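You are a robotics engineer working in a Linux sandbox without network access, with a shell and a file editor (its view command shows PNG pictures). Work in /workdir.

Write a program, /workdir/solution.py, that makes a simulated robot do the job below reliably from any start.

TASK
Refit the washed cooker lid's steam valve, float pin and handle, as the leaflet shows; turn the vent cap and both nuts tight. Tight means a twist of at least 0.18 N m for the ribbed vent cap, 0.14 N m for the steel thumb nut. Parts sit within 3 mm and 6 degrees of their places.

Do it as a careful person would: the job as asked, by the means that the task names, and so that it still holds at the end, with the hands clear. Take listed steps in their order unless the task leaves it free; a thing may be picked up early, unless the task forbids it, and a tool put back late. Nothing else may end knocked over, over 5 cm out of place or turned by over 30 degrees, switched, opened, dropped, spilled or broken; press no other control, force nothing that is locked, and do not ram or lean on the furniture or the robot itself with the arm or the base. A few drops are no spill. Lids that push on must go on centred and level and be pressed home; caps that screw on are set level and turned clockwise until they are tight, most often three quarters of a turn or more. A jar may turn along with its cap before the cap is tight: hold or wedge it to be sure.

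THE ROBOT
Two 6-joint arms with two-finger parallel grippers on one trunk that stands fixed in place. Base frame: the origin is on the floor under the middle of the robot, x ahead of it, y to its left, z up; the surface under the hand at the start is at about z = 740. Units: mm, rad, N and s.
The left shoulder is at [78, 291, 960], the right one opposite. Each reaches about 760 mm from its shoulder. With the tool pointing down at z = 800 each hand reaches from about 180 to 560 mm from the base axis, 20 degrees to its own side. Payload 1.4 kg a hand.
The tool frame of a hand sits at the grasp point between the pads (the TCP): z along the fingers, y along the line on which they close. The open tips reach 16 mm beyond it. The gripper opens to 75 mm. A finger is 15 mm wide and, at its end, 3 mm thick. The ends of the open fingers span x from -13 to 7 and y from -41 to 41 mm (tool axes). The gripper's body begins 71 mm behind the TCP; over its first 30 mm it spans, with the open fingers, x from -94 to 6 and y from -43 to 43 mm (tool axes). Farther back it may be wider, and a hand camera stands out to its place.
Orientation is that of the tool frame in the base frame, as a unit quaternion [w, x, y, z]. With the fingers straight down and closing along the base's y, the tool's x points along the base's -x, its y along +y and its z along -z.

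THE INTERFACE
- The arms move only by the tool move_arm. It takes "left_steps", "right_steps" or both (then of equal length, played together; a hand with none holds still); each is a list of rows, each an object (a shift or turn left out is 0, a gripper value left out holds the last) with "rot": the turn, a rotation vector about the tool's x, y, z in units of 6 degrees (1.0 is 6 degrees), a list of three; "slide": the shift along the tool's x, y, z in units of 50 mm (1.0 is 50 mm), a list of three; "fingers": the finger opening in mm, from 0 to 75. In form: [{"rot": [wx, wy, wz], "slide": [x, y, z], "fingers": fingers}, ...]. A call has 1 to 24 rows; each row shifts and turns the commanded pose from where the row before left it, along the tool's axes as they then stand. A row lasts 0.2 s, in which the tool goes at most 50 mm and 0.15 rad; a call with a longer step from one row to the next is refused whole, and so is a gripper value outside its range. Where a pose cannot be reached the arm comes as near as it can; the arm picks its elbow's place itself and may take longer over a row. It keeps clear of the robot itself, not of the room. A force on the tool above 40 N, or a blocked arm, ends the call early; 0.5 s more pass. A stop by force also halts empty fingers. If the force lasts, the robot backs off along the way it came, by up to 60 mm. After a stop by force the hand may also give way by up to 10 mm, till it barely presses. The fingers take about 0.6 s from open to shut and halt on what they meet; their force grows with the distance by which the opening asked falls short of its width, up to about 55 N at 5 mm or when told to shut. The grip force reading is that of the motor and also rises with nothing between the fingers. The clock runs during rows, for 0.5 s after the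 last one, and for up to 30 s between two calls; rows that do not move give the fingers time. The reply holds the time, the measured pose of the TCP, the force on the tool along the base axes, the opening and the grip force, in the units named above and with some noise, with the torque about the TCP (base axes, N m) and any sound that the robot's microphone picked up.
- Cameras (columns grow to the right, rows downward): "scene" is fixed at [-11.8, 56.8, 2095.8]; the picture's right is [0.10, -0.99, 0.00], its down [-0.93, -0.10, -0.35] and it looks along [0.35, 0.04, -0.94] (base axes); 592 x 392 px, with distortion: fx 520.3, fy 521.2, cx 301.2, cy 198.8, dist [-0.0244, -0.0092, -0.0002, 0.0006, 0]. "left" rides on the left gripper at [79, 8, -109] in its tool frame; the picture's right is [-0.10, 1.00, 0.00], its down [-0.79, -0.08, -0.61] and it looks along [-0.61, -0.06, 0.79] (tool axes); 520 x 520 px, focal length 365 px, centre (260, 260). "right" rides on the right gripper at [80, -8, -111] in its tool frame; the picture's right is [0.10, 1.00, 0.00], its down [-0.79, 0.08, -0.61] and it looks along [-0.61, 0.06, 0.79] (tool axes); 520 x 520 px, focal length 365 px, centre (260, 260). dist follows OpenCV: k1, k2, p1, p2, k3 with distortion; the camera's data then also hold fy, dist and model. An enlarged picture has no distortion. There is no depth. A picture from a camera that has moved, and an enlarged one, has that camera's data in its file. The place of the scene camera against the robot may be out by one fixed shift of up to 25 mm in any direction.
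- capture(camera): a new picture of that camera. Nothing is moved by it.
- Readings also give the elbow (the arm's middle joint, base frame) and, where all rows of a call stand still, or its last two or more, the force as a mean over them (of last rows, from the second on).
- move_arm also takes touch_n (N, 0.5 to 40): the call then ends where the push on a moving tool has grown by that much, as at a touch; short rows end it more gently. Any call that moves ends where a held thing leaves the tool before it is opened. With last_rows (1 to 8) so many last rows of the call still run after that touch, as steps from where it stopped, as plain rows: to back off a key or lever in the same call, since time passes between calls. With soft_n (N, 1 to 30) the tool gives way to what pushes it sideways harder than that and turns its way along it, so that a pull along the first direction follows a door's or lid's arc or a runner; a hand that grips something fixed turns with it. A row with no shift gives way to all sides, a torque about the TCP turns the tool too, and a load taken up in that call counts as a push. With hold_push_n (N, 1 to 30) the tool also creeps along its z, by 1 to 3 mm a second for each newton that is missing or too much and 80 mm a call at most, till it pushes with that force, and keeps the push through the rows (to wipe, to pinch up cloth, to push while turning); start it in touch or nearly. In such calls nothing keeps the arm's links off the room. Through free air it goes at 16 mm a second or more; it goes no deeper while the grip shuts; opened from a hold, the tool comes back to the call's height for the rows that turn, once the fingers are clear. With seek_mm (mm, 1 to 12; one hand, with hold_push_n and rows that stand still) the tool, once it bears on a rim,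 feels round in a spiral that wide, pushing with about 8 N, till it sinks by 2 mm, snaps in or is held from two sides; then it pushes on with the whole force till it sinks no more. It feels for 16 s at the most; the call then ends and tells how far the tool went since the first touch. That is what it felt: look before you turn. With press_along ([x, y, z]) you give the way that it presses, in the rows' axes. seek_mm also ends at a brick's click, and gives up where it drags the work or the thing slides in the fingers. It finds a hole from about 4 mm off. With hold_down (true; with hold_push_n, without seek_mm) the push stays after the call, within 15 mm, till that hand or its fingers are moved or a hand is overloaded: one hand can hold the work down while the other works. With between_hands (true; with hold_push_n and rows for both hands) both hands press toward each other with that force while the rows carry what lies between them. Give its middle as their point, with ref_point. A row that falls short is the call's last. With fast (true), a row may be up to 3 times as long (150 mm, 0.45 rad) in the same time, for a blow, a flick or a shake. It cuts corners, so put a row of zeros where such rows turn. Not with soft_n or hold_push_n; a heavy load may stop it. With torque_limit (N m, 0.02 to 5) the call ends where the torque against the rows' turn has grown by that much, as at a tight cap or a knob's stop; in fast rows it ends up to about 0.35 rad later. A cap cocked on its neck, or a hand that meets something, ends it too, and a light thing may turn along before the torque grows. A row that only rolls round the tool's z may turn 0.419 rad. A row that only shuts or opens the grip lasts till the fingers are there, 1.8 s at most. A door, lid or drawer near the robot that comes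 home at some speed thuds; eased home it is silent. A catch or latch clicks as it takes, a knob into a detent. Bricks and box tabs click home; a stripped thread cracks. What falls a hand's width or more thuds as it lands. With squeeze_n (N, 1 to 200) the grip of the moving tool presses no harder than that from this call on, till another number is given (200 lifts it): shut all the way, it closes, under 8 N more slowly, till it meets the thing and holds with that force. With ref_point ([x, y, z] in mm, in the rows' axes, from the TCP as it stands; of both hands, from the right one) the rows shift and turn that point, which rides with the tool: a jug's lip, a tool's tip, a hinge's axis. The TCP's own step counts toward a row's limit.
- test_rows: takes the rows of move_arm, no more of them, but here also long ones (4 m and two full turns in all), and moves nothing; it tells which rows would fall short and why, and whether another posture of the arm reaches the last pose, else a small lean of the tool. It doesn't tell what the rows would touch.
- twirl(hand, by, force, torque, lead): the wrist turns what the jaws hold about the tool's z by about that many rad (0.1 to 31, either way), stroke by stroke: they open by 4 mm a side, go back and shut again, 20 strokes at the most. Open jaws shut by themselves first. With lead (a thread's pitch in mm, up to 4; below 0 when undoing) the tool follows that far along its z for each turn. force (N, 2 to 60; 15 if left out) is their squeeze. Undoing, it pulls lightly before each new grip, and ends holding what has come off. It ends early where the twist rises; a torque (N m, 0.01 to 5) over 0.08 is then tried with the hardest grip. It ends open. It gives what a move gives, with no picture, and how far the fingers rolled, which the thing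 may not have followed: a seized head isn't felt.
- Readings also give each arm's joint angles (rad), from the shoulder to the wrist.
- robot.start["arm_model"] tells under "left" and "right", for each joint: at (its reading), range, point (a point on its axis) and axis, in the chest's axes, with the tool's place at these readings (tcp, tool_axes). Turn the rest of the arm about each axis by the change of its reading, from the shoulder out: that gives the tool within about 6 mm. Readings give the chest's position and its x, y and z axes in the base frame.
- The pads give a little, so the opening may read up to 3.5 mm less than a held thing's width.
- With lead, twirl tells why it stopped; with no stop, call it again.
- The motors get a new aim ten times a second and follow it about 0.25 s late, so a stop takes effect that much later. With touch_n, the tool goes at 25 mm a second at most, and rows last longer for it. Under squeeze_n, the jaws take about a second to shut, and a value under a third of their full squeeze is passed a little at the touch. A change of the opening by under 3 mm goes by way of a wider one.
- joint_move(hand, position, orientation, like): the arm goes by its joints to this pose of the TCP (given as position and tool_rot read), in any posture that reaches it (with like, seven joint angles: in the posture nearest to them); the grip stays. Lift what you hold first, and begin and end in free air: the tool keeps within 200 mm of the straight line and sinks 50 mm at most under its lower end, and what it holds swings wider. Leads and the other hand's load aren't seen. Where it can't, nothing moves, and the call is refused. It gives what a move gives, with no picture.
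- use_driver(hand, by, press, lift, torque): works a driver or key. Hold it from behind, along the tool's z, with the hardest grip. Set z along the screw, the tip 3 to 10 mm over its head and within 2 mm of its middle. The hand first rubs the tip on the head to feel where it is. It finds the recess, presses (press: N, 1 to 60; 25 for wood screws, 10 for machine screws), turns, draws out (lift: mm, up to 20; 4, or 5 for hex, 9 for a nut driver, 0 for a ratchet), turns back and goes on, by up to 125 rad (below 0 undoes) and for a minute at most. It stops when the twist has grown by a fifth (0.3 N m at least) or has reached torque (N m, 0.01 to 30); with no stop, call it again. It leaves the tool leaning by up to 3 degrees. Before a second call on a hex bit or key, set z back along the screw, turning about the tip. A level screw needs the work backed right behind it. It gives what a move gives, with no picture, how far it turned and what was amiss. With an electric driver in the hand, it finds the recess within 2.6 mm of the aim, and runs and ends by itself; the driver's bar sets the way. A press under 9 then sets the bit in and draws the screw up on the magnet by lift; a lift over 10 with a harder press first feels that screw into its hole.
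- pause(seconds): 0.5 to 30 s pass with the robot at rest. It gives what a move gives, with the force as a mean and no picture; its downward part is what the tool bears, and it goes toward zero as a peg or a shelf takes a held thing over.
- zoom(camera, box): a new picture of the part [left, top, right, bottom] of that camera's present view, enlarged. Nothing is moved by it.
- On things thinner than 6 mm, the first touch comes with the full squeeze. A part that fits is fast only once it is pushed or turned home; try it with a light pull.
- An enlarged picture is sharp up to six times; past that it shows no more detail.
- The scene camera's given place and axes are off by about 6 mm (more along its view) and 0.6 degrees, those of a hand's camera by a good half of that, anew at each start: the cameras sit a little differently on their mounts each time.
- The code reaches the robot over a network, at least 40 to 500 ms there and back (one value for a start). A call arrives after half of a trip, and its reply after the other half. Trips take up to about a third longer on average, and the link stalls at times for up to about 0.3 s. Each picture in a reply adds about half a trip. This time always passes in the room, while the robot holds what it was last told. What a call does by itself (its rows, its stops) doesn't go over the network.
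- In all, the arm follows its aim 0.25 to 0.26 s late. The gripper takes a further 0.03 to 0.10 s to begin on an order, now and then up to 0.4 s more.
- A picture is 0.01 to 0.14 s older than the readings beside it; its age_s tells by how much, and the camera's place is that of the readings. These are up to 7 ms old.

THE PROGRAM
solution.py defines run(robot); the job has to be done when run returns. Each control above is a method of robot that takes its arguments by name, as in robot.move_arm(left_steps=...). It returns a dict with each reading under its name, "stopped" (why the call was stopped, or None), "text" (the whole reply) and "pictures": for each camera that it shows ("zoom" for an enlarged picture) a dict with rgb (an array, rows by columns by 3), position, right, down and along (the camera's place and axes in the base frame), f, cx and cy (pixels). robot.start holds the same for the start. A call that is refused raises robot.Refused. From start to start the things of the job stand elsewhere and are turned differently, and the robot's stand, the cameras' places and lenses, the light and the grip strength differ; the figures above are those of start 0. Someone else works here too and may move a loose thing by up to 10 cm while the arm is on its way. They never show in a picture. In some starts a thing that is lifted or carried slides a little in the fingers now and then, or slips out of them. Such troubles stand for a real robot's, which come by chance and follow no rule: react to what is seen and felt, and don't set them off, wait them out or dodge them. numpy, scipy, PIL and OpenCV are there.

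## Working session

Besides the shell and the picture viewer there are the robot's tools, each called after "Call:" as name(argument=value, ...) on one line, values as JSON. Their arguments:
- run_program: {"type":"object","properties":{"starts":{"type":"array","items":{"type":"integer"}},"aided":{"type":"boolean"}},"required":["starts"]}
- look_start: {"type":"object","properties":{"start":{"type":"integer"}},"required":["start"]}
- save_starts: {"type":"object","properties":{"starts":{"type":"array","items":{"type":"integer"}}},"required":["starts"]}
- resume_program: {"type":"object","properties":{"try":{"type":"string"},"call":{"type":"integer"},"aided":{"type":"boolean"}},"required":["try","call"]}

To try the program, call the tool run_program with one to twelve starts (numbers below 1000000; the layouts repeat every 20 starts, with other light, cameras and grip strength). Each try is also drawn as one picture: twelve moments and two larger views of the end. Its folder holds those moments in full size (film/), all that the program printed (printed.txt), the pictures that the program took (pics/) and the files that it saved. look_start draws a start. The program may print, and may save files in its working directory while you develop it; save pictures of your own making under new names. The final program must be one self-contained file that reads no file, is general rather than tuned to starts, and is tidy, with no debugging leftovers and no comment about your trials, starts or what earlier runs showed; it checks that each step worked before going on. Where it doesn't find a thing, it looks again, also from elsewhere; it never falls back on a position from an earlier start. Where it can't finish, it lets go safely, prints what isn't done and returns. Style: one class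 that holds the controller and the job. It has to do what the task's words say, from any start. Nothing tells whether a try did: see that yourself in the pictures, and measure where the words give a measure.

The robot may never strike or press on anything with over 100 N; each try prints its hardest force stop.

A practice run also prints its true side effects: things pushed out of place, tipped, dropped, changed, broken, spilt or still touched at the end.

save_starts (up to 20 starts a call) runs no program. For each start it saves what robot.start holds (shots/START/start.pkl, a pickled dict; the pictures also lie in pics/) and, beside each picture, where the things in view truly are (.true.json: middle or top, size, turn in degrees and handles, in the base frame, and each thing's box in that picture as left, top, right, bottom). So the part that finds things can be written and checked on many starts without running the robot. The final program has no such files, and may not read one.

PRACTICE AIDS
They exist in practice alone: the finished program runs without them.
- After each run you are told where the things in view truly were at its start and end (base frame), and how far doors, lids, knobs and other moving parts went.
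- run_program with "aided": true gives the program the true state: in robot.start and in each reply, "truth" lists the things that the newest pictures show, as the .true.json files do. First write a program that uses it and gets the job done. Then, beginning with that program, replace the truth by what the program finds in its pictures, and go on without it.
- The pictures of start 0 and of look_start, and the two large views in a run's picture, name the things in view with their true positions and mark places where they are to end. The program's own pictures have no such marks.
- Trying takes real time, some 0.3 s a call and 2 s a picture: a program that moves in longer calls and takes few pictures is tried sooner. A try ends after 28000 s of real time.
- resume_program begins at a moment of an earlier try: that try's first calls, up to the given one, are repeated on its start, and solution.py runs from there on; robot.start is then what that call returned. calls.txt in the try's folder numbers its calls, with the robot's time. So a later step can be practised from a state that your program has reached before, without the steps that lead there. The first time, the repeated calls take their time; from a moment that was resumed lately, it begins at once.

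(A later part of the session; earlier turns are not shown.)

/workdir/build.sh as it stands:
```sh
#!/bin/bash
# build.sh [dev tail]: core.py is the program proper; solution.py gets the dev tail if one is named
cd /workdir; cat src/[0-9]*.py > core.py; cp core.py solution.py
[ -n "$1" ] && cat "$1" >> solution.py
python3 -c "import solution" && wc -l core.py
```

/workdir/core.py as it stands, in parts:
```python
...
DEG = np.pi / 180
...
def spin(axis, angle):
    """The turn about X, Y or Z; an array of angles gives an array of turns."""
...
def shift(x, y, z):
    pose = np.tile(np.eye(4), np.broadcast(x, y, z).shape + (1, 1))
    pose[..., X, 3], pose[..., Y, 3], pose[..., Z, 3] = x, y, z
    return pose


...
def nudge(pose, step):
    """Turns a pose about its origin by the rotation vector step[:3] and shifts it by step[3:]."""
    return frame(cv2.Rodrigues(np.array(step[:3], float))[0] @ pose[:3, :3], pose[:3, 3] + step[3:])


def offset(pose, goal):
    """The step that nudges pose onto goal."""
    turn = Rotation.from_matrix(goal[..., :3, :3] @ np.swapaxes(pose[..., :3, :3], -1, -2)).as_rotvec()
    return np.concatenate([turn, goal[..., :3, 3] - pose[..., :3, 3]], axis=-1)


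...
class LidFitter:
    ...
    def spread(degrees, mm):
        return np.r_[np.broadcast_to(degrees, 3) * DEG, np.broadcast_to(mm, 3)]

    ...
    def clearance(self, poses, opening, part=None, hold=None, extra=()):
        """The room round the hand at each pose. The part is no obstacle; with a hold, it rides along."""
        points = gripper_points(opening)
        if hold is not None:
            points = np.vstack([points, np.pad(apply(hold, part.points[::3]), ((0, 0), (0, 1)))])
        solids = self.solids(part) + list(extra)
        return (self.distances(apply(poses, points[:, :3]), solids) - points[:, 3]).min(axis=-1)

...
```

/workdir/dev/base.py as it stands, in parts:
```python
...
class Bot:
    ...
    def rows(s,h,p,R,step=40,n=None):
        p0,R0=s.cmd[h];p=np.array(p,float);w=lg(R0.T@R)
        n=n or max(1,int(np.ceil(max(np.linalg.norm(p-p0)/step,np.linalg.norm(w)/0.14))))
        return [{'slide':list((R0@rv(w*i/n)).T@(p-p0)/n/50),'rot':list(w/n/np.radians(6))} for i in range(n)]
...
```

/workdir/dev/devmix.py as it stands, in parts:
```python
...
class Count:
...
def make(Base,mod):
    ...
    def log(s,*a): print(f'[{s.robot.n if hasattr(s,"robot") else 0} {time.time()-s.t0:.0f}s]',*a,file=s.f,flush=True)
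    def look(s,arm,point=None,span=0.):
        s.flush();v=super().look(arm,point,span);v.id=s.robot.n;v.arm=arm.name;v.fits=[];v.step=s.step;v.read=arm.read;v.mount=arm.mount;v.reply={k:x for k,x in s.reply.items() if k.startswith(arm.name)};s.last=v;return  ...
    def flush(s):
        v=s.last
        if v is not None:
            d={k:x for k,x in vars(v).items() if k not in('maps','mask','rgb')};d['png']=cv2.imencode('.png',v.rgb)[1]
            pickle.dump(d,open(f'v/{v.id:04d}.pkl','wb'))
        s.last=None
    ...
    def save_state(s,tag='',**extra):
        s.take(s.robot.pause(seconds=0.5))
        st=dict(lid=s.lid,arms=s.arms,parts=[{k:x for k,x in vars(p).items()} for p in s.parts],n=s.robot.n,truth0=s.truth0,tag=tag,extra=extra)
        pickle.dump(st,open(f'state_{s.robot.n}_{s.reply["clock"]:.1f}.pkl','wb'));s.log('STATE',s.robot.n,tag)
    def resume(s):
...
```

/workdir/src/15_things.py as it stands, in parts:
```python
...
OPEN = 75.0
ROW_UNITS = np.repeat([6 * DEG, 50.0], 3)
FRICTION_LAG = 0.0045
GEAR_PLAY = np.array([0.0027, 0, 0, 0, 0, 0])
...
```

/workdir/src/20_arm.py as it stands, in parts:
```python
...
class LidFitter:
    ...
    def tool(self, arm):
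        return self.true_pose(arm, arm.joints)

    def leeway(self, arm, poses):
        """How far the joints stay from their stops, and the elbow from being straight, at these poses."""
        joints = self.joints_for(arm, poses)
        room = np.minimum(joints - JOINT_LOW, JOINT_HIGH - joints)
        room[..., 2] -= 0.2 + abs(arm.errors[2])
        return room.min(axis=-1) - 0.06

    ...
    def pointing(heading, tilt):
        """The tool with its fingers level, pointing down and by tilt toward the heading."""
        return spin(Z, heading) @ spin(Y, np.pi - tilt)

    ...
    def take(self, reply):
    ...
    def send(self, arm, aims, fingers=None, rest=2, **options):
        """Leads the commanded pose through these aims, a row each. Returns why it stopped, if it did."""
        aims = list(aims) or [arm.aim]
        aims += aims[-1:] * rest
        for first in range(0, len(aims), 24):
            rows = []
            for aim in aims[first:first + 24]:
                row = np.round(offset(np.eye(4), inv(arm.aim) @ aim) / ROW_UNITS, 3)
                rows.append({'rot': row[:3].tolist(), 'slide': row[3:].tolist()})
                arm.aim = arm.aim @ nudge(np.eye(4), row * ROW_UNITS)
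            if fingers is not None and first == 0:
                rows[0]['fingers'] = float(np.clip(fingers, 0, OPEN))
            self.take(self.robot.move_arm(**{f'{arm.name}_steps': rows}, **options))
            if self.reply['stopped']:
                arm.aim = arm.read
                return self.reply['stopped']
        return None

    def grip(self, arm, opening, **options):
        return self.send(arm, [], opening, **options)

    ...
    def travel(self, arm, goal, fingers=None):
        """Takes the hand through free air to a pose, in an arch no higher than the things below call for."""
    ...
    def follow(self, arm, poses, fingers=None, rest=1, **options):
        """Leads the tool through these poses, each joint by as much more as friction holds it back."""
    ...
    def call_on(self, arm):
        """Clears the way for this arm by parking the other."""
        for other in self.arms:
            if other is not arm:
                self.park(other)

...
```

```bash
cd /workdir; for i in 0 1 3; do echo == $i; cut -c1-190 runs/027_start$i/log.txt; done
```

```text
== 0
[6 18s] [-0.12  0.41  0.31 -0.71 -0.97 -1.81]
[8 26s] [-0.04  0.33  0.2  -1.61  0.83 -1.71]
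[10 34s] [-0.07  0.31  0.29 -2.91  0.53 -2.11]
[12 42s] [ 0.11  0.28  0.21 -2.91  1.83 -1.21]
[14 49s] [ 0.03  0.37  0.32 -4.21  1.93 -1.41]
[16 56s] [-0.12  0.41  0.31 -6.01  3.03 -1.91]
[18 62s] [ 0.03  0.37  0.32 -7.61  4.53 -1.71]
[20 69s] [-0.03  0.46  0.33 -9.31  4.23 -2.21]
[22 77s] [ 0.03  0.37  0.32 -8.71  4.23 -2.01]
[24 84s] [ 0.05  0.38  0.22 -9.91  6.13 -1.71]
[26 91s] [  0.05   0.38   0.22 -10.91   5.93  -1.81]
[28 97s] [  0.09   0.53   0.26 -12.91   7.13  -0.71]
== 1
[5 12s] [-0.32  0.65 -0.32]
[7 19s] lo [ -1.84   1.72  -0.15  -0.74  -0.69 -14.8 ] [-1.09  0.95 -0.16  0.36  0.31 -5.4 ] J [   2.38   85.81 -144.96   90.55    6.63    8.11]
[9 26s] hi [-1.31  2.22  0.15 -2.61 -1.6  -6.2 ] [-1.21  2.07 -0.16 -6.01 -3.61 15.1 ] J [  -1.88   42.18 -139.48  141.87   -6.96   -1.02]
[11 33s] lo [-1.33  0.91 -0.21  0.26  0.61 -9.6 ] [-2.06  1.75 -0.24 -3.55 -3.28 -5.9 ] J [   3.41   91.41 -156.16  119.18    9.1    10.42]
[13 38s] hi [ -2.59   3.99   0.16  -9.2   -6.91 -11.8 ] [-2.21  3.49  0.1  -8.87 -5.99 -6.89] J [-2.48 15.57  0.   62.21 -7.1  -6.77]
[15 45s] lo [-2.4   2.54  0.13 -6.46 -7.07 -2.2 ] [-2.16  2.19  0.13 -5.05 -5.95 -0.5 ] J [   1.58   60.03 -115.81  111.91    3.69    0.37]
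[17 51s] hi [-1.25  2.01  1.96 -5.3  -3.03 -6.26] [-0.52  0.98  1.9  -2.81 -1.3   3.6 ] J [ -2.1    9.08 -24.96  58.26 -10.33 -42.34]
[19 56s] lo [ 0.73 -0.78 -3.85  0.77  1.71  4.1 ] [ 0.22 -0.36 -3.77 -0.38  0.25  1.4 ] J [  4.37  33.3  -65.56  67.5   14.04  82.02]
[21 62s] hi [-0.56  0.69  6.77 -4.91 -4.7  -5.5 ] [-1.13  1.35  6.74 -7.05 -6.34 -7.3 ] J [  -6.15   83.01 -134.94  154.71  -18.7  -143.13]
[23 67s] lo [-0.71  0.92 -7.55 -8.65 -4.57 -9.8 ] [ 0.08 -0.09 -7.55 -5.47 -1.68 -6.1 ] J [ 10.    52.94 -77.33 103.21  23.9  162.26]
[25 73s] hi [ -1.34   1.62  11.89 -13.49  -9.93 -14.  ] [ 0.19 -0.27 11.56 -7.1  -4.91 -4.4 ] J [  -6.13   55.9   -89.99  144.88  -34.48 -237.08]
[27 79s] lo [ -0.91   1.22 -14.18 -16.06  -9.75 -15.4 ] [ -0.2    0.35 -14.18 -13.76  -7.65 -10.3 ] J [  15.65   84.73 -129.76  195.53   48.21  297.16]
[29 85s] hi [ -0.51   0.58  18.56 -16.68 -14.23 -11.9 ] [ -0.11   0.33  18.59 -15.29 -12.87 -12.4 ] J [ -15.6    38.63  -28.3   176.5   -68.47 -379.75]
== 3
[5 13s] [-0.32  0.65 -0.32]
[7 21s] lo [ 0.34 -0.34 -0.02  3.89  3.52  2.61] [-0.05  0.01 -0.05  3.07  2.5   0.7 ] J [  1.26  39.96 -75.61  41.06   5.06   4.86]
[9 28s] hi [-0.88  1.3  -0.22 -0.62 -0.99  1.6 ] [-0.95  1.34 -0.11 -0.92 -0.29  2.3 ] J [  -1.06   64.37 -132.11   99.52   -3.72   -1.63]
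[11 35s] lo [ 0.53 -0.55 -0.1   6.37  3.89  4.2 ] [ 0.19 -0.07 -0.1   5.07  2.4   1.5 ] J [  -2.23   52.23 -103.45   51.33    2.71    2.02]
[13 42s] hi [-0.83  0.76  1.19  2.58  0.02 -6.  ] [-0.78  0.86  1.24  2.09  0.05 -7.4 ] J [  -4.02   88.26 -141.28   90.73   -4.3   -31.41]
[15 47s] lo [ 0.34 -0.65 -2.23  3.07  3.6   4.3 ] [-0.26  0.07 -1.95  0.66  0.91 -1.4 ] J [   3.43   61.08 -110.49   77.7    10.87   44.75]
[17 53s] hi [-0.94  0.81  2.82 -1.91 -1.49 -5.  ] [-0.82  0.74  2.91 -1.66 -1.11 -4.6 ] J [ -1.66  56.29 -89.15  84.75  -5.65 -62.54]
[19 58s] lo [ 0.62 -1.12 -3.86  2.27  1.81  5.9 ] [ 0.32 -0.77 -3.71  1.06  0.51  3.7 ] J [  3.79  36.86 -80.94  71.76  17.45  79.82]
[21 64s] hi [-0.95  0.96  4.5  -2.91 -4.4  -8.4 ] [ -1.     1.09   4.61  -2.71  -4.   -10.3 ] J [  -5.71   73.33 -101.48  105.58  -11.66 -101.02]
[23 70s] lo [-0.02 -0.23 -6.43 -4.14 -1.48 -2.1 ] [ 0.12 -0.28 -6.51 -3.44 -1.58 -0.9 ] J [   7.02   65.87 -123.47  122.43   22.02  138.85]
[25 76s] hi [ 0.48 -0.79  8.96 -2.31 -4.6   1.4 ] [ 0.58 -0.89  9.09 -2.12 -4.37  1.7 ] J [  -9.05   19.84  -39.54   96.93  -25.43 -192.68]
[27 82s] lo [  0.1   -0.55 -10.87  -7.85  -5.87  -1.1 ] [  0.1   -0.55 -10.87  -7.85  -6.07  -1.3 ] J [  9.87  10.36 -10.35 102.35  39.59 226.18]
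[29 87s] hi [ -1.12   0.93  13.98 -12.88 -12.22 -13.9 ] [ -1.24   1.    13.92 -12.59 -12.12 -17.2 ] J [ -11.53   72.44  -78.83  174.57  -40.6  -289.42]
```

```bash
cd /workdir; cat > dev/t_e.py <<'E'

import sys,os,re,traceback; sys.path.insert(0,'/workdir/dev')
import devmix,truthinit
def run(robot):
    s=devmix.make(LidFitter,globals())(robot);n=int(re.search(r'start(\d+)',os.getcwd())[1]);arm=s.arms[1]
    def lag(): return offset(arm.read,arm.aim)/s.spread(1,1)
    def raw(rows): s.take(s.robot.move_arm(right_steps=rows))
    try:
        s.call_on(arm);G=shift(400,-150,900)@s.pointing(20*DEG,10*DEG);s.travel(arm,G,30)
        if n<2:
            for v in ((.002,.004,.005,.00548,.006),(.0066,.007,.009,.012,.0243))[n]:
                A=arm.read
                for k in range(2): raw([{'slide':[0,v,0]}]*24)
                B=arm.read;raw([{'slide':[0,-v*24,0]}]*2+[{}]*2)
                s.log(v,'want',v*48*50,'got',(inv(A)@B)[:3,3],'back',(inv(A)@arm.read)[:3,3])
        elif n==2:
            for k in range(4):
                A=arm.aim;R=nudge(np.eye(4),np.array([0,0,6*DEG,0,10,0]))
                s.log('before',lag());s.send(arm,[A@np.linalg.matrix_power(R,i) for i in range(1,13)]);s.log('after',lag())
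                s.send(arm,[A@np.linalg.matrix_power(R,i) for i in range(11,-1,-1)])
        else:
            for v in (.002,.005,.0074,.012,.03,.06):
                A=arm.read
                for k in range(2): raw([{'rot':[0,0,v]}]*24)
                B=arm.read;raw([{'rot':[0,0,-v*12]}]*4+[{}]*2)
                s.log(v,'want',v*48*6,'got',offset(np.eye(4),inv(A)@B)[:3]/DEG,'back',offset(np.eye(4),inv(A)@arm.read)[:3]/DEG)
    except Exception: s.log(traceback.format_exc())
    finally: s.flush()
E
./build.sh dev/t_e.py
```

```text
995 core.py
```

Call:
run_program(starts=[0,1,2,3], aided=true)

```text
start 0: the program ran to its end; ended at 70 s after 19 calls; force stops 0; side effects: none; picture: runs/028_start0/film.png
truly, at the start (base frame, mm): orange sealing ring middle [334.0, 97.0, 744.0], turned -85.0 degrees; steam valve body middle [637.0, 426.0, 766.0], turned -74.0 degrees; steel valve ball middle [426.0, 461.0, 748.0], turned 12.0 degrees; red float pin middle [405.0, 407.0, 748.0], turned 89.0 degrees; bow handle middle [472.0, -286.0, 760.0], turned -148.0 degrees; ribbed vent cap middle [676.0, 314.0, 771.0], turned -179.0 degrees; steel thumb nut middle [534.0, -176.0, 759.0], turned -73.0 degrees; steel thumb nut middle [397.0, 31.0, 747.0], turned 97.0 degrees; spare cooker lid middle [565.0, 17.0, 776.0], turned -90.0 degrees; grey work board middle [610.0, 147.0, 755.0], turned -90.0 degrees
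truly, at the end (base frame, mm): orange sealing ring middle [334.0, 97.0, 744.0], turned -85.0 degrees; steam valve body middle [637.0, 426.0, 766.0], turned -74.0 degrees; red float pin middle [405.0, 407.0, 748.0], turned 89.0 degrees; bow handle middle [472.0, -286.0, 760.0], turned -148.0 degrees; ribbed vent cap middle [676.0, 314.0, 771.0], turned -179.0 degrees; steel thumb nut middle [534.0, -176.0, 759.0], turned -73.0 degrees; steel thumb nut middle [397.0, 31.0, 747.0], turned 97.0 degrees; spare cooker lid middle [565.0, 17.0, 776.0], turned -90.0 degrees; grey work board middle [610.0, 147.0, 755.0], turned -90.0 degrees

start 1: the program ran to its end; ended at 69 s after 19 calls; force stops 0; side effects: none; picture: runs/028_start1/film.png
truly, at the start (base frame, mm): orange sealing ring middle [598.0, 134.0, 756.0], turned -119.0 degrees; steam valve body middle [354.0, 288.0, 754.0], turned 135.0 degrees; steel valve ball middle [357.0, 378.0, 748.0], turned 177.0 degrees; red float pin middle [392.0, 236.0, 751.0], turned 0.0 degrees; bow handle middle [510.0, -198.0, 772.0], turned 0.0 degrees; ribbed vent cap middle [614.0, 318.0, 771.0], turned -139.0 degrees; steel thumb nut middle [388.0, -223.0, 747.0], turned -8.0 degrees; steel thumb nut middle [589.0, -255.0, 759.0], turned -141.0 degrees; spare cooker lid middle [515.0, -33.0, 776.0], turned -90.0 degrees; grey work board middle [560.0, 97.0, 755.0], turned -90.0 degrees
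truly, at the end (base frame, mm): orange sealing ring middle [598.0, 134.0, 756.0], turned -119.0 degrees; steam valve body middle [354.0, 288.0, 754.0], turned 135.0 degrees; steel valve ball middle [357.0, 378.0, 748.0], turned 177.0 degrees; red float pin middle [392.0, 236.0, 751.0], turned 0.0 degrees; bow handle middle [510.0, -198.0, 772.0], turned 0.0 degrees; ribbed vent cap middle [614.0, 318.0, 771.0], turned -139.0 degrees; steel thumb nut middle [388.0, -223.0, 747.0], turned -8.0 degrees; steel thumb nut middle [589.0, -255.0, 759.0], turned -141.0 degrees; spare cooker lid middle [515.0, -33.0, 776.0], turned -90.0 degrees; grey work board middle [560.0, 97.0, 755.0], turned -90.0 degrees

start 2: the program ran to its end; ended at 35 s after 12 calls; force stops 0; side effects: none; picture: runs/028_start2/film.png
truly, at the start (base frame, mm): orange sealing ring middle [280.0, -19.0, 744.0], turned 29.0 degrees; steam valve body middle [603.0, 105.0, 766.0], turned 92.0 degrees; steel valve ball middle [595.0, 294.0, 760.0], turned 46.0 degrees; red float pin middle [435.0, 359.0, 763.0], turned 87.0 degrees; bow handle middle [386.0, -328.0, 760.0], turned -93.0 degrees; ribbed vent cap middle [529.0, 85.0, 771.0], turned -45.0 degrees; steel thumb nut middle [500.0, -288.0, 759.0], turned 69.0 degrees; steel thumb nut middle [596.0, -380.0, 759.0], turned -29.0 degrees; spare cooker lid middle [515.0, -133.0, 776.0], turned -90.0 degrees; grey work board middle [560.0, -3.0, 755.0], turned -90.0 degrees
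truly, at the end (base frame, mm): orange sealing ring middle [280.0, -19.0, 744.0], turned 29.0 degrees; steam valve body middle [603.0, 105.0, 766.0], turned 92.0 degrees; steel valve ball middle [595.0, 294.0, 760.0], turned 46.0 degrees; red float pin middle [435.0, 359.0, 763.0], turned 87.0 degrees; bow handle middle [386.0, -328.0, 760.0], turned -93.0 degrees; ribbed vent cap middle [529.0, 85.0, 771.0], turned -45.0 degrees; steel thumb nut middle [500.0, -288.0, 759.0], turned 69.0 degrees; steel thumb nut middle [596.0, -380.0, 759.0], turned -29.0 degrees; spare cooker lid middle [515.0, -133.0, 776.0], turned -90.0 degrees; grey work board middle [560.0, -3.0, 755.0], turned -90.0 degrees; lid leaflet middle [825.0, -3.0, 873.0], turned -90.0 degrees

start 3: the program ran to its end; ended at 87 s after 22 calls; force stops 0; side effects: none; picture: runs/028_start3/film.png
truly, at the start (base frame, mm): orange sealing ring middle [497.0, 178.0, 756.0], turned -36.0 degrees; steam valve body middle [467.0, 330.0, 766.0], turned -42.0 degrees; steel valve ball middle [535.0, 487.0, 760.0], turned -17.0 degrees; red float pin middle [352.0, 140.0, 751.0], turned 28.0 degrees; bow handle middle [378.0, -133.0, 769.0], turned 171.0 degrees; ribbed vent cap middle [629.0, 362.0, 771.0], turned -178.0 degrees; steel thumb nut middle [593.0, -202.0, 759.0], turned -8.0 degrees; steel thumb nut middle [400.0, -193.0, 750.0], turned -118.0 degrees
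truly, at the end (base frame, mm): orange sealing ring middle [497.0, 178.0, 756.0], turned -36.0 degrees; steam valve body middle [467.0, 330.0, 766.0], turned -42.0 degrees; steel valve ball middle [535.0, 487.0, 760.0], turned -17.0 degrees; red float pin middle [352.0, 140.0, 751.0], turned 28.0 degrees; bow handle middle [378.0, -133.0, 769.0], turned 171.0 degrees; ribbed vent cap middle [629.0, 362.0, 771.0], turned -178.0 degrees; steel thumb nut middle [593.0, -202.0, 759.0], turned -8.0 degrees; steel thumb nut middle [400.0, -193.0, 750.0], turned -118.0 degrees; spare cooker lid middle [515.0, 17.0, 776.0], turned -90.0 degrees; grey work board middle [560.0, 147.0, 755.0], turned -90.0 degrees
```

```bash
cd /workdir; for i in 0 1 2 3; do echo == $i; cut -c1-190 runs/028_start$i/log.txt; done
```

```text
== 0
[7 18s] 0.002 want 4.8 got [1.4  1.8  1.27] back [ 1.55 -1.14  1.44]
[10 29s] 0.004 want 9.6 got [ 0.41  6.75 -0.06] back [-0.13 -0.48  0.12]
[13 42s] 0.005 want 12.0 got [0.54 7.64 0.02] back [ 0.13 -1.55 -0.03]
[16 55s] 0.00548 want 13.152 got [ 0.   12.78 -0.29] back [-0.52  0.43  0.4 ]
[19 68s] 0.006 want 14.400000000000002 got [ 0.62 12.07 -0.7 ] back [ 0.43 -0.46 -0.38]
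== 1
[7 19s] 0.0066 want 15.839999999999998 got [ 2.53 11.13  1.48] back [ 1.55 -2.66  1.95]
[10 30s] 0.007 want 16.8 got [ 1.45 16.62 -0.46] back [1.27 1.04 0.79]
[13 44s] 0.009 want 21.599999999999998 got [-0.43 18.85 -0.94] back [ 0.   -1.52  0.51]
[16 58s] 0.012 want 28.800000000000004 got [-0.59 26.85 -2.28] back [-1.25 -0.95 -0.49]
[19 72s] 0.0243 want 58.31999999999999 got [ 1.   57.26 -1.2 ] back [ 2.02 -0.33  1.58]
== 2
[4 7s] before [-0.07 -0.35  0.34  2.31  0.49 -0.28]
[5 11s] after [-0.21  0.17 -0.07  0.6  -0.59 -1.16]
[6 14s] before [ 0.17 -0.18 -0.11  0.12 -0.42  1.62]
[7 17s] after [-0.14  0.28 -0.31 -0.09  1.9  -1.76]
[8 20s] before [ 0.26 -0.18  0.26  0.32  0.07  1.82]
[9 23s] after [-0.12  0.11  0.04  0.41  1.49 -1.26]
[10 26s] before [ 0.24 -0.06  0.24 -0.57  2.16  1.32]
[11 30s] after [-0.18  0.17 -0.37  0.12  3.98 -2.96]
== 3
[7 19s] 0.002 want 0.5760000000000001 got [0.   0.01 0.02] back [-0.03  0.01 -0.34]
[10 30s] 0.005 want 1.44 got [ 0.08 -0.01  0.92] back [ 0.02 -0.    0.22]
[13 44s] 0.0074 want 2.1312 got [-0.   -0.02  1.29] back [ 0.08  0.13 -0.12]
[16 57s] 0.012 want 3.4560000000000004 got [ 0.11 -0.02  2.56] back [ 0.01 -0.11 -0.11]
[19 71s] 0.03 want 8.64 got [0.1  0.1  8.01] back [-0.05  0.23 -0.11]
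[22 84s] 0.06 want 17.28 got [ 0.11  0.11 16.77] back [ 0.02 -0.11 -0.  ]
```

```bash
cd /workdir; python3 - <<'E'
def sub(f,a,b,n=1):
    t=open(f).read();assert a in t,(f,a);open(f,'w').write(t.replace(a,b) if n==0 else t.replace(a,b,n))
A='src/20_arm.py'
sub(A,"""                row = np.round(offset(np.eye(4), inv(arm.aim) @ aim) / ROW_UNITS, 3)
                rows.append({'rot': row[:3].tolist(), 'slide': row[3:].tolist()})
                arm.aim = arm.aim @ nudge(np.eye(4), row * ROW_UNITS)
""","""                step = offset(np.eye(4), inv(arm.aim) @ aim)
                rows.append({'rot': (step[:3] / (6 * DEG)).tolist(), 'slide': (step[3:] / 50).tolist()})
                arm.aim = aim
""")
sub('src/15_things.py',"ROW_UNITS = np.repeat([6 * DEG, 50.0], 3)\n","")
sub(A,"    def grip(self, arm","""    def reaim(self, arm):
        \"\"\"Gives the commanded pose outright, since rows are steps whose small errors add up.\"\"\"
        orientation = np.roll(Rotation.from_matrix(arm.aim[:3, :3]).as_quat(), 1)
        self.take(self.robot.joint_move(hand=arm.name, position=arm.aim[:3, 3].tolist(), orientation=orientation.tolist(),
                                        like=list(self.reply[f'{arm.name}_joint angles'])))

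    def grip(self, arm""")
E
cat > dev/t_d.py <<'E'

import sys,os,re,traceback; sys.path.insert(0,'/workdir/dev')
import devmix,truthinit
def run(robot):
    s=devmix.make(LidFitter,globals())(robot);n=int(re.search(r'start(\d+)',os.getcwd())[1])
    def tr(k): return str([(x['centre'],x['yaw'],x['tilt']) for x in s.truth or [] if k in x['name'].split() and x['centre'][2]>775])
    try:
        s.resume();arm=next(a for a in s.arms if a.held);part=arm.held;h=arm.name;key=part.name.split()[-1];goal=s.extra['goal'];s.step='turn'
        def FM(): return s.reply['clock'],'lag',offset(arm.read,arm.aim)/s.spread(1,1),'F',np.array(s.reply[h+'_contact_force']),'M',np.array(s.reply[h+'_moment']),arm.opening
        c=(goal@arm.hold)[:3,3]
        def about(a): return shift(*c)@spin(Z,a)@shift(*-c)
        A=np.arange(-120,121,5)*DEG;P=shift(0,0,2)@about(A)@goal
        ok=(s.leeway(arm,P)>0.03)&(s.clearance(P,arm.opening+10,part)>0);s.log(A[ok]/DEG)
        lo,hi=A[ok].min(),A[ok].max();a=s.extra.get('a',0);w=50 if key=='cap' else 20;z=0 if key=='cap' else 6
        def path(a,b,z,step): return [shift(0,0,z)@about(x)@goal for x in np.linspace(a,b,int(abs(a-b)/(step*DEG))+2)[1:]]
        def regrip(to):
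            s.grip(arm,w+13,rest=0)
            if key=='cap': arm.aim=arm.read;s.reaim(arm)
            s.follow(arm,path(a,to,z+1,7),rest=0);s.log('  back',*FM());s.reaim(arm);s.log('  reaim',*FM(),offset(s.tool(arm),shift(0,0,z+1)@about(to)@goal)/s.spread(1,1))
            s.grip(arm,0,squeeze_n=200,rest=0);s.log('  shut',*FM())
        for k in range(24):
            if k or key=='cap': regrip(hi);a=hi
            st=s.follow(arm,path(a,lo,z-1,6 if z>.6 else 3),torque_limit=0.3 if key=='cap' else .25);a=lo
            s.look(arm);s.log('TURN %d'%k,st,*FM(),tr(key))
            if key=='nut': z=max(0,min(x['centre'][2] for x in s.truth if 'nut' in x['name'] and x['centre'][2]>780)-791.5)
            if st: break
        a=offset(goal,s.tool(arm))[2];s.log('at',a/DEG);mid=min(hi,(lo+hi)/2+20*DEG);regrip(mid);a=mid;s.save_state('stopped',goal=goal,a=a)
        for k in range(14):
            s.follow(arm,path(a,a-3*DEG,z,1.6),rest=2,torque_limit=5);a-=3*DEG;s.look(arm);s.log('PROBE',k,*FM(),tr(key),tr('lid'),[l for l in s.reply['text'].split('\n') if not l.startswith(('left','right','chest','clock'))])
    except Exception: s.log(traceback.format_exc())
    finally: s.flush()
E
./build.sh dev/t_d.py; rm runs/024*/state_* runs/025*/state_*
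```

```text
1000 core.py
```

Call:
resume_program(try="runs/021_start1", call=326, aided=true)

```text
start 1: the program ran to its end; ended at 544 s after 55 calls; force stops 0; side effects: rl cap is still touched; picture: runs/029_start1/film.png
truly, at the start (base frame, mm): orange sealing ring middle [598.0, 134.0, 756.0], turned -119.0 degrees; steam valve body middle [354.0, 288.0, 754.0], turned 135.0 degrees; steel valve ball middle [357.0, 378.0, 748.0], turned 177.0 degrees; red float pin middle [392.0, 236.0, 751.0], turned 0.0 degrees; bow handle middle [510.0, -198.0, 772.0], turned 0.0 degrees; ribbed vent cap middle [614.0, 318.0, 771.0], turned -139.0 degrees; steel thumb nut middle [388.0, -223.0, 747.0], turned -8.0 degrees; steel thumb nut middle [589.0, -255.0, 759.0], turned -141.0 degrees; spare cooker lid middle [515.0, -33.0, 776.0], turned -90.0 degrees; grey work board middle [560.0, 97.0, 755.0], turned -90.0 degrees
truly, at the end (base frame, mm): orange sealing ring middle [555.0, 1.0, 782.0], turned -135.0 degrees; red float pin middle [392.0, 236.0, 751.0], turned 0.0 degrees; bow handle middle [510.0, -198.0, 772.0], turned 0.0 degrees; ribbed vent cap middle [556.0, 1.0, 805.0], turned 168.0 degrees; steel thumb nut middle [388.0, -223.0, 747.0], turned -8.0 degrees; steel thumb nut middle [589.0, -255.0, 759.0], turned -141.0 degrees; spare cooker lid middle [515.0, -33.0, 776.0], turned -91.0 degrees; grey work board middle [560.0, 97.0, 755.0], turned -90.0 degrees; lid leaflet middle [827.0, 110.0, 873.0], turned -89.0 degrees
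```

Call:
resume_program(try="runs/023_start21", call=176, aided=true)

```text
start 21: the program ran to its end; ended at 603 s after 140 calls; force stops 0; side effects: rl nut0 is still touched; picture: runs/030_start21/film.png
truly, at the start (base frame, mm): orange sealing ring middle [598.0, 134.0, 756.0], turned -119.0 degrees; steam valve body middle [354.0, 288.0, 754.0], turned 135.0 degrees; steel valve ball middle [357.0, 378.0, 748.0], turned 177.0 degrees; red float pin middle [392.0, 236.0, 751.0], turned 0.0 degrees; bow handle middle [510.0, -198.0, 772.0], turned 0.0 degrees; ribbed vent cap middle [614.0, 318.0, 771.0], turned -139.0 degrees; steel thumb nut middle [388.0, -223.0, 747.0], turned -8.0 degrees; steel thumb nut middle [589.0, -255.0, 759.0], turned -141.0 degrees; spare cooker lid middle [515.0, -33.0, 776.0], turned -90.0 degrees; grey work board middle [560.0, 97.0, 755.0], turned -90.0 degrees
truly, at the end (base frame, mm): orange sealing ring middle [598.0, 134.0, 756.0], turned -119.0 degrees; steam valve body middle [354.0, 288.0, 754.0], turned 135.0 degrees; steel valve ball middle [357.0, 378.0, 748.0], turned 177.0 degrees; bow handle middle [475.0, -32.0, 798.0], turned 89.0 degrees; ribbed vent cap middle [614.0, 318.0, 771.0], turned -140.0 degrees; steel thumb nut middle [476.0, 40.0, 792.0], turned -14.0 degrees; spare cooker lid middle [515.0, -33.0, 776.0], turned -91.0 degrees; grey work board middle [560.0, 97.0, 755.0], turned -90.0 degrees; lid leaflet middle [827.0, 110.0, 873.0], turned -89.0 degrees
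```

```bash
cd /workdir; cut -c1-250 runs/029_start1/log.txt | sed 's/  */ /g'; cut -c1-250 runs/030_start21/log.txt | grep -v 'back\|shut' | sed 's/  */ /g'
```

```text
[0 0s] RESUME /workdir/runs/017_start1/state_236_321.2.pkl 483.1
[236 0s] [-30. -25. -20. -15. -10. -5. 0. 5. 10. 15. 20. 25. 30.]
[239 8s] back 487.6 lag [ 0.05 0.11 0.42 -2.17 -1.3 -2.89] F [ 0. 0.8 -0.1] M [-0.06 0.02 -0.03] 63.0
[240 9s] reaim 488.4 lag [-0.06 -0.11 0.38 -0.47 -0.8 -0.19] F [ 2.3 -1.7 -0.4] M [-0.03 0.02 -0.15] 63.0 [-0.01 0.31 0.16 -0.81 1.67 -1.95]
[241 14s] shut 489.9 lag [-0.31 0.01 -0.03 -0.87 -2.3 0.31] F [-0.8 1. 0.5] M [-0.13 -0.32 -0.04] 49.4
[243 33s] TURN 0 None 495.1 lag [-0.56 -0.09 -0.22 -0.41 -0.77 -1.31] F [ 4.3 -2.2 1.8] M [-0.05 -0.04 0.01] 49.4 [([556.0, 1.0, 806.0], -104.0, 0)]
[246 39s] back 499.7 lag [ 0.33 0.47 0.27 -3.07 0.2 -5.59] F [ 8. -5.3 -0.3] M [-0.03 0.04 0.03] 63.4
[247 40s] reaim 500.5 lag [ 0.11 0.22 0.2 -2.37 -0. -4.29] F [ 1.6 -0.9 1.1] M [ 0.03 0.04 -0.04] 63.4 [ 0.18 0.63 -0.02 -2.61 2.41 -6.2 ]
[248 45s] shut 502.0 lag [-0.5 0.38 -0.19 -2.07 -2.6 -4.19] F [-1. 0.2 -0.6] M [-0.2 -0.35 -0.06] 49.5
[250 65s] TURN 1 None 506.8 lag [-0.26 0.37 -0.4 -0.81 -0.07 -5.71] F [ 3.6 -2.3 1.7] M [0.24 0.44 0.02] 49.5 [([556.0, 1.0, 805.0], -164.0, 0)]
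[253 72s] back 511.2 lag [ 0.08 0.22 0.31 -0.57 -0.4 -3.89] F [-7.4 4.8 -0.1] M [-0.05 -0.02 -0.09] 63.7
[254 73s] reaim 512.0 lag [ 0.33 0.58 0.27 -2.57 0.8 -6.69] F [ 2.5 -2.4 1. ] M [0.02 0.05 0.03] 63.7 [ 0.4 0.99 0.06 -2.7 3.34 -8.79]
[255 78s] shut 513.5 lag [-0.35 0.49 -0.27 -2.37 -2.5 -3.29] F [-2.5 2. 0.3] M [-0.06 -0.37 0.05] 49.5
[256 86s] CALL move_arm stopped: stopped in row 4 (left hand): the torque grew by the amount asked; the commanded pose is now the measured one | ["left joints allow a turn about the tool's z of: [2.443, -1.745]", 'stopped in row 4 (left hand): the 
[257 87s] TURN 2 stopped in row 4 (left hand): the torque grew by the amount asked; the commanded pose is now the measured one 515.5 lag [0. 0. 0. 0. 0. 0.] F [-2.4 1.1 -0.1] M [ 0.02 -0.33 -0.03] 49.5 [([556.0, 1.0, 806.0], -172.0, 0)]
[257 87s] at 22.7479343810064
[260 91s] back 518.3 lag [ 0.1 0.31 -0.11 0.54 1.6 -2.5 ] F [ 7.1 -4.7 -0.4] M [0.04 0.05 0.03] 63.3
[261 92s] reaim 519.1 lag [-0.02 0.21 -0.14 0.74 1.6 -2. ] F [ 0.3 -0.8 1.1] M [-0.01 0. 0.06] 63.3 [ 0.24 0.44 0.08 -0.24 3.05 -2.45]
[262 96s] shut 520.6 lag [-0.66 0.16 -0.43 -0.16 -1.9 -1. ] F [ 0.7 -0.2 0.9] M [ 0.17 -0.08 0.11] 49.7
[263 99s] STATE 263 stopped
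[265 105s] PROBE 0 523.1 lag [-0.88 0.19 -2.05 0.56 -2.45 2.12] F [-1.3 -1.8 0. ] M [ 0.19 -0.31 0.35] 49.7 [([556.0, 1.0, 805.0], -173.0, 0)] [([515.0, -33.0, 776.0], -91.0, 0), ([827.0, 110.0, 873.0], -89.0, 0)] []
[267 111s] PROBE 1 524.6 lag [-0.9 0.23 -2.82 0.88 -2.53 2.16] F [-0.5 -2.6 -0.7] M [ 0.28 -0.27 0.53] 49.7 [([556.0, 1.0, 805.0], -175.0, 0)] [([515.0, -33.0, 776.0], -91.0, 0), ([827.0, 110.0, 873.0], -89.0, 0)] []
[269 117s] PROBE 2 526.2 lag [-1.13 0.2 -3.76 1.02 -2.11 2.22] F [-0.5 -2.5 0.4] M [ 0.2 -0.37 0.62] 49.7 [([556.0, 1.0, 805.0], -177.0, 0)] [([515.0, -33.0, 776.0], -91.0, 0), ([827.0, 110.0, 873.0], -89.0, 0)] []
[271 124s] PROBE 3 527.8 lag [-1.15 0.14 -4.64 1.26 -2.11 2.21] F [ 0.2 -2.7 0.3] M [ 0.18 -0.28 0.79] 49.7 [([556.0, 1.0, 805.0], -179.0, 0)] [([515.0, -33.0, 776.0], -91.0, 0), ([827.0, 110.0, 873.0], -89.0, 0)] []
[273 130s] PROBE 4 529.3 lag [-1.13 0.23 -5.5 1.34 -2.17 2.02] F [ 1. -4. 1.5] M [ 0.28 -0.18 0.94] 49.7 [([556.0, 1.0, 805.0], 179.0, 0)] [([515.0, -33.0, 776.0], -91.0, 0), ([827.0, 110.0, 873.0], -89.0, 0)] []
[275 136s] PROBE 5 530.9 lag [-1.08 0.39 -6.37 0.75 -2.24 1.52] F [-7.6 -0.2 0.5] M [ 0.43 -0.5 1.23] 49.7 [([556.0, 1.0, 805.0], 177.0, 0)] [([515.0, -33.0, 776.0], -91.0, 0), ([827.0, 110.0, 873.0], -89.0, 0)] []
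[277 143s] PROBE 6 532.5 lag [-1.12 0.44 -7.48 0.54 -2.02 1.13] F [-4.1 -1.9 -1. ] M [ 0.45 -0.49 1.44] 49.7 [([556.0, 1.0, 805.0], 175.0, 0)] [([515.0, -33.0, 776.0], -91.0, 0), ([827.0, 110.0, 873.0], -89.0, 0)] []
[279 148s] PROBE 7 534.0 lag [-1.03 0.37 -8.28 0.42 -2.01 1.36] F [-3.4 -2.3 0.8] M [ 0.44 -0.56 1.6 ] 49.8 [([556.0, 1.0, 805.0], 173.0, 0)] [([515.0, -33.0, 776.0], -91.0, 0), ([827.0, 110.0, 873.0], -89.0, 0)] []
[281 155s] PROBE 8 535.6 lag [-1.07 0.44 -9.39 0.2 -1.78 0.47] F [-3.5 -2.6 0.1] M [ 0.51 -0.45 1.79] 49.8 [([556.0, 1.0, 805.0], 171.0, 0)] [([515.0, -33.0, 776.0], -91.0, 0), ([827.0, 110.0, 873.0], -89.0, 0)] []
[283 161s] PROBE 9 537.2 lag [-1.02 0.21 -9.91 -0.23 -1.57 0.21] F [-5.4 -3.2 0.1] M [ 0.57 -0.6 1.93] 49.9 [([556.0, 1.0, 805.0], 169.0, 0)] [([515.0, -33.0, 776.0], -91.0, 0), ([827.0, 110.0, 873.0], -89.0, 0)] []
[285 167s] PROBE 10 538.7 lag [-0.54 -0.41 -9.31 -1.26 -0.71 0.1 ] F [-2.5 -3.3 0.5] M [ 0.53 -0.09 1.71] 50.4 [([556.0, 1.0, 805.0], 169.0, 0)] [([515.0, -33.0, 776.0], -91.0, 0), ([827.0, 110.0, 873.0], -89.0, 0)] []
[287 173s] PROBE 11 540.3 lag [-0.12 -0.33 -7.35 -2.98 1.03 0.41] F [-0.1 -3.1 -0.7] M [0.26 0.02 1.33] 50.6 [([556.0, 1.0, 805.0], 168.0, 0)] [([515.0, -33.0, 776.0], -91.0, 0), ([827.0, 110.0, 873.0], -89.0, 0)] []
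[289 178s] PROBE 12 541.9 lag [ 0.31 0.55 -4.42 -4.71 3.38 -0.25] F [ 6.3 -4.9 -0.7] M [0.07 0.07 0.76] 50.6 [([556.0, 1.0, 805.0], 168.0, 0)] [([515.0, -33.0, 776.0], -91.0, 0), ([827.0, 110.0, 873.0], -89.0, 0)] []
[291 184s] PROBE 13 543.5 lag [ 0.71 0.47 -4.39 -5.83 5.22 0.31] F [-0.9 -1.6 0.7] M [0.02 0.03 0.85] 49.8 [([556.0, 1.0, 805.0], 168.0, 0)] [([515.0, -33.0, 776.0], -91.0, 0), ([827.0, 110.0, 873.0], -89.0, 0)] []
[0 0s] RESUME /workdir/runs/023_start21/state_176_302.6.pkl 302.3
[176 0s] [-95. -90. -85. -80. -75. -70. -65. -60. -55. -50. -45. -40. -35. -30. -25. -20. -15. -10. -5. 0. 5. 10. 15. 20. 25. 30. 35. 40. 45. 50. 55.]
[178 13s] TURN 0 None 307.0 lag [ 0.26 -0.05 -0.37 0.1 1.58 0.38] F [7.7 7. 1. ] M [-0.11 0.04 0.07] 20.2 [([475.0, 39.0, 798.0], -67.0, 0)]
[181 20s] reaim 315.2 lag [ 0.08 0.13 0.16 -0.35 0.32 -1.91] F [-2.5 -0.7 0.6] M [-0.01 -0.04 0. ] 33.4 [-0.45 0.28 -0.09 -1.74 -0.21 -3.98]
[185 41s] TURN 1 None 324.4 lag [-0.04 -0.08 -0.79 1.12 0.73 -3.42] F [ 0.5 0.5 -0.3] M [-0.21 0.15 0.07] 19.9 [([475.0, 39.0, 797.0], 145.0, 0)]
[188 49s] reaim 332.7 lag [ 0.33 -0.31 0.06 1.26 1.54 0.99] F [-2.8 -2. -0.4] M [-0.01 -0.02 0.01] 32.8 [-0.21 -0.16 -0.3 0.61 0.15 -1.14]
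[192 72s] TURN 2 None 341.6 lag [ 0.06 -0. -0.56 0.13 0.65 -3.12] F [0.8 0.8 1.2] M [-0.08 0.14 0.07] 19.9 [([476.0, 40.0, 797.0], -3.0, 0)]
[195 83s] reaim 349.6 lag [-0.24 0.51 0.09 -0.44 -1.26 -1.91] F [-4.9 -2.7 -0.2] M [-0.01 -0.04 0. ] 33.1 [-0.77 0.65 -0.25 -1.29 -2.41 -3.91]
[199 109s] TURN 3 None 358.8 lag [ 0.49 0.23 -0.47 0.03 1.55 -3.02] F [-7.1 -7.6 0.2] M [-0.07 -0.02 0.05] 20.2 [([475.0, 39.0, 796.0], -150.0, 0)]
[202 118s] reaim 367.0 lag [ 0.06 0.31 0.13 0.27 0.25 -1.01] F [-6.3 -4.7 -0.2] M [ 0.04 -0.08 -0.02] 32.9 [-0.47 0.45 -0.25 -0.38 -1.13 -3.06]
[206 142s] TURN 4 None 375.7 lag [ 0.27 0.06 -0.86 0.64 0.66 -2.52] F [-4. -4.5 -0.2] M [-0.19 0.06 0.08] 20.5 [([476.0, 40.0, 796.0], 61.0, 0)]
[209 152s] reaim 383.7 lag [ 0.22 -0.1 0.2 1.27 0.55 0.69] F [-3.6 -1.8 -1. ] M [ 0.01 0.02 -0.01] 32.8 [-0.31 0.05 -0.16 0.61 -0.82 -1.4 ]
[213 171s] TURN 5 None 392.1 lag [ 0.44 -0.01 -0.61 0.64 1.16 -0.12] F [-3.7 -4.2 -0.4] M [-0.14 0.12 0.03] 20.7 [([475.0, 40.0, 796.0], -88.0, 0)]
[216 178s] reaim 400.4 lag [-0.03 0.34 0.3 -1.23 -0.45 -2.51] F [-6.3 -4.5 -0.7] M [ 0.01 -0.04 -0.02] 32.6 [-0.56 0.49 -0.07 -1.91 -1.88 -4.54]
[220 202s] TURN 6 None 409.2 lag [ 0.23 0.18 -1.14 0.04 1.46 -4.22] F [ 0. -0.2 -0.4] M [-0.26 0.24 0.01] 20.6 [([475.0, 40.0, 795.0], 122.0, 0)]
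[223 213s] reaim 417.4 lag [ 0.18 0.09 0.08 2.09 -0.73 0.69] F [-9.6 -7.3 -0.6] M [ 0.08 -0.05 0.07] 32.8 [-0.34 0.24 -0.03 -0.12 -0.22 -1.39]
[227 242s] TURN 7 None 426.2 lag [ 0.26 -0.19 -0.62 1.26 1.38 -2.32] F [-5.5 -5.2 1.3] M [0.02 0.01 0.07] 20.2 [([475.0, 39.0, 795.0], -29.0, 0)]
[230 253s] reaim 434.4 lag [ 0.25 0.18 0.09 0.69 0.27 -0.01] F [-2.1 -0.2 0.4] M [ 0.03 -0.04 -0.02] 33.6 [-0.28 0.33 -0.28 0.02 -1.11 -2.09]
[234 280s] TURN 8 None 442.8 lag [ 0.18 0.2 -0.78 -0.24 1.38 -3.02] F [-2.6 -3.1 0.7] M [-0.19 0.07 0.03] 20.1 [([476.0, 39.0, 794.0], -179.0, 0)]
[237 291s] reaim 450.9 lag [-0.21 0.35 0.06 -0.2 -1.22 -2.41] F [-2.5 -2.1 -0.9] M [ 0. -0.02 -0.02] 33.1 [-0.74 0.5 -0.31 -0.88 -2.63 -4.42]
[241 321s] TURN 9 None 459.2 lag [ 0.24 0.19 -0.51 -1.43 2.79 -3.72] F [-7.7 -8.3 0.3] M [-0.07 -0.03 0.06] 20.0 [([476.0, 39.0, 794.0], 34.0, 0)]
[244 332s] reaim 467.3 lag [ 0.34 0.12 0.08 0.5 -0.12 -0.41] F [-5.8 -2.4 -1.2] M [ 0.01 -0.02 -0.02] 33.1 [-0.19 0.27 -0.29 -0.26 -1.43 -2.5 ]
[248 361s] TURN 10 None 476.1 lag [ 0.31 0.05 -0.49 -0.43 1.69 -2.12] F [-2.6 -3. -0.3] M [-0.08 0.02 0.03] 20.3 [([476.0, 39.0, 794.0], -115.0, 0)]
[251 371s] reaim 484.4 lag [-0.11 0.29 0.04 0.8 -1.12 -1.71] F [-9.9 -5.5 -0.8] M [ 0.08 -0.01 -0.04] 33.5 [-0.64 0.44 -0.24 -0.39 -1.89 -3.74]
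[255 404s] TURN 11 None 494.9 lag [ 0.45 0.37 -0.6 -0.13 1.49 -3.62] F [-5.1 -5.4 -0.1] M [-0.18 0.16 0.03] 20.7 [([476.0, 39.0, 793.0], 96.0, 0)]
[258 417s] reaim 503.3 lag [-0.2 0.21 -0.07 0.51 -1.2 -2.41] F [-9.6 -6.2 0.3] M [ 0.04 -0.07 0.01] 32.6 [-0.73 0.35 -0.43 -0.17 -2.62 -4.43]
[262 453s] TURN 12 None 512.4 lag [ 0.32 0.27 -0.76 -0.92 1.21 -4.82] F [5.6 4.1 1.6] M [-0.33 0.35 0.05] 20.6 [([476.0, 40.0, 793.0], -54.0, 0)]
[265 465s] reaim 520.5 lag [ 0. 0.18 0.27 -0.49 -0.1 -0.51] F [-1.9 -1.3 -0.4] M [-0.01 -0.02 -0.03] 32.7 [-0.53 0.33 -0.02 -1.65 -0.93 -2.56]
[269 500s] TURN 13 None 529.6 lag [ 0.05 0.11 -0.94 0.08 1.11 -1.52] F [ 0.5 0.8 -0.1] M [-0.29 0.33 0.05] 20.9 [([476.0, 40.0, 792.0], 156.0, 0)]
[272 509s] reaim 537.7 lag [ 0.17 -0.34 0.06 1.62 0.71 2.19] F [-2.2 -1.4 -0.5] M [-0.04 -0.01 -0.01] 32.6 [-0.36 -0.19 -0.29 0.95 -0.67 0.08]
[277 563s] TURN 14 None 554.0 lag [ 0.11 -0.16 -1.84 0.29 0.24 0.48] F [-1.1 -3.1 -0.4] M [-0.15 0.28 0.22] 20.3 [([476.0, 40.0, 792.0], 6.0, 0)]
[280 574s] reaim 562.0 lag [ 0. 0.18 0.27 -0.78 -1.09 -2.51] F [-3.1 -1.2 -0.6] M [ 0. -0.01 -0.02] 33.1 [-0.53 0.34 -0.04 -1.8 -2.16 -4.55]
[282 580s] CALL move_arm stopped: stopped in row 3 (right hand): the torque grew by the amount asked; the commanded pose is now the measured one | ["right joints allow a turn about the tool's z of: [0.175, -0.698]", 'stopped in row 3 (right hand): 
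[283 583s] TURN 15 stopped in row 3 (right hand): the torque grew by the amount asked; the commanded pose is now the measured one 564.5 lag [0. 0. 0. 0. 0. 0.] F [-8. -4.9 0.2] M [ 0.15 -0.24 -0.11] 19.9 [([475.0, 39.0, 792.0], 5.0, 0)]
[283 583s] at 53.63021863303329
[286 590s] reaim 569.7 lag [ 0.15 -0.47 -0.29 0.97 0.94 3.87] F [ 5.4 3.6 -1.6] M [ 0.03 0.01 -0.01] 33.2 [-0.29 0.19 -0.3 0.23 -1.35 -0.54]
[288 596s] STATE 288 stopped
[290 602s] PROBE 0 573.9 lag [ 0.18 -0.16 -1.65 0.24 0.57 3.19] F [ 3.7 1.9 -0.1] M [-0.01 0.28 0.15] 20.9 [([476.0, 39.0, 792.0], 3.0, 0)] [([515.0, -33.0, 776.0], -91.0, 0), ([827.0, 110.0, 873.0], -89.0, 0)] []
[292 609s] PROBE 1 576.1 lag [-0.01 0.15 -2.44 0.03 -0.67 3.15] F [-2.7 -2.3 -0.4] M [-0.01 0.01 0.33] 20.9 [([476.0, 40.0, 792.0], 1.0, 0)] [([515.0, -33.0, 776.0], -91.0, 0), ([827.0, 110.0, 873.0], -89.0, 0)] []
[294 616s] PROBE 2 578.2 lag [-0.15 0.27 -2.38 -0.85 0. 2.51] F [ 1.9 0.1 -0.2] M [-0.01 0.05 0.35] 20.9 [([476.0, 40.0, 792.0], -1.0, 0)] [([515.0, -33.0, 776.0], -91.0, 0), ([827.0, 110.0, 873.0], -89.0, 0)] []
[296 623s] PROBE 3 580.5 lag [-0.01 0.28 -2.77 -0.95 -0.07 2.27] F [1.7 0.8 0.2] M [-0.04 -0.05 0.34] 20.9 [([476.0, 40.0, 792.0], -4.0, 0)] [([515.0, -33.0, 776.0], -91.0, 0), ([827.0, 110.0, 873.0], -89.0, 0)] []
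[298 629s] PROBE 4 582.6 lag [ 0.03 0.15 -3.14 -1.06 0.23 2.3 ] F [2. 1.3 0.4] M [-0.05 -0.1 0.41] 20.9 [([476.0, 40.0, 792.0], -6.0, 0)] [([515.0, -33.0, 776.0], -91.0, 0), ([827.0, 110.0, 873.0], -89.0, 0)] []
[300 636s] PROBE 5 584.7 lag [-0.12 0.35 -3.27 -0.93 0.19 2.17] F [2.6 1.1 1.1] M [-0.08 0. 0.46] 20.9 [([476.0, 40.0, 792.0], -9.0, 0)] [([515.0, -33.0, 776.0], -91.0, 0), ([827.0, 110.0, 873.0], -89.0, 0)] []
[302 643s] PROBE 6 586.8 lag [ 0.01 0.26 -3.14 -0.68 0.04 2.23] F [ 2.7 1.2 -0.5] M [ 0. -0.06 0.44] 20.9 [([476.0, 40.0, 792.0], -10.0, 0)] [([515.0, -33.0, 776.0], -91.0, 0), ([827.0, 110.0, 873.0], -89.0, 0)] []
[304 650s] PROBE 7 589.0 lag [-0.05 0.25 -2.85 -1.01 0.2 2.09] F [-0.1 -1.7 -0.7] M [-0.04 -0.05 0.4 ] 20.8 [([476.0, 40.0, 792.0], -10.0, 0)] [([515.0, -33.0, 776.0], -91.0, 0), ([827.0, 110.0, 873.0], -89.0, 0)] []
[306 656s] PROBE 8 591.2 lag [ 0.01 0.3 -2.68 -1.13 0.45 2.15] F [ 1.3 -0.6 -0.3] M [ 0.03 -0.02 0.35] 20.5 [([476.0, 40.0, 792.0], -11.0, 0)] [([515.0, -33.0, 776.0], -91.0, 0), ([827.0, 110.0, 873.0], -89.0, 0)] []
[308 664s] PROBE 9 593.4 lag [-0.06 0.24 -2.2 -1.34 -0.03 2.26] F [ 1.8 -0.1 -0.5] M [0.07 0.04 0.29] 20.0 [([476.0, 40.0, 792.0], -11.0, 0)] [([515.0, -33.0, 776.0], -91.0, 0), ([827.0, 110.0, 873.0], -89.0, 0)] []
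[310 670s] PROBE 10 595.6 lag [-0.2 0.23 -2.11 -1.74 0.2 1.89] F [ 0.1 -0.9 -0.2] M [-0.03 -0.07 0.29] 20.2 [([476.0, 40.0, 792.0], -11.0, 0)] [([515.0, -33.0, 776.0], -91.0, 0), ([827.0, 110.0, 873.0], -89.0, 0)] []
[312 678s] PROBE 11 597.7 lag [ 0.04 0.25 -2.34 -1.61 0.25 1.51] F [ 1.3 -0.7 0.8] M [ 0.09 -0.08 0.25] 19.8 [([476.0, 40.0, 792.0], -11.0, 0)] [([515.0, -33.0, 776.0], -91.0, 0), ([827.0, 110.0, 873.0], -89.0, 0)] []
[314 685s] PROBE 12 599.9 lag [ 0.1 0.04 -3.22 -1.56 0.49 1.31] F [-0.3 -1.1 0. ] M [-0.11 0.02 0.38] 19.8 [([476.0, 40.0, 792.0], -12.0, 0)] [([515.0, -33.0, 776.0], -91.0, 0), ([827.0, 110.0, 873.0], -89.0, 0)] []
[316 694s] PROBE 13 602.0 lag [ 0.19 0.14 -3.37 -1.48 0.46 1.05] F [-1.9 -1.9 0.3] M [0. 0.01 0.55] 19.8 [([476.0, 40.0, 792.0], -14.0, 0)] [([515.0, -33.0, 776.0], -91.0, 0), ([827.0, 110.0, 873.0], -89.0, 0)] []
```

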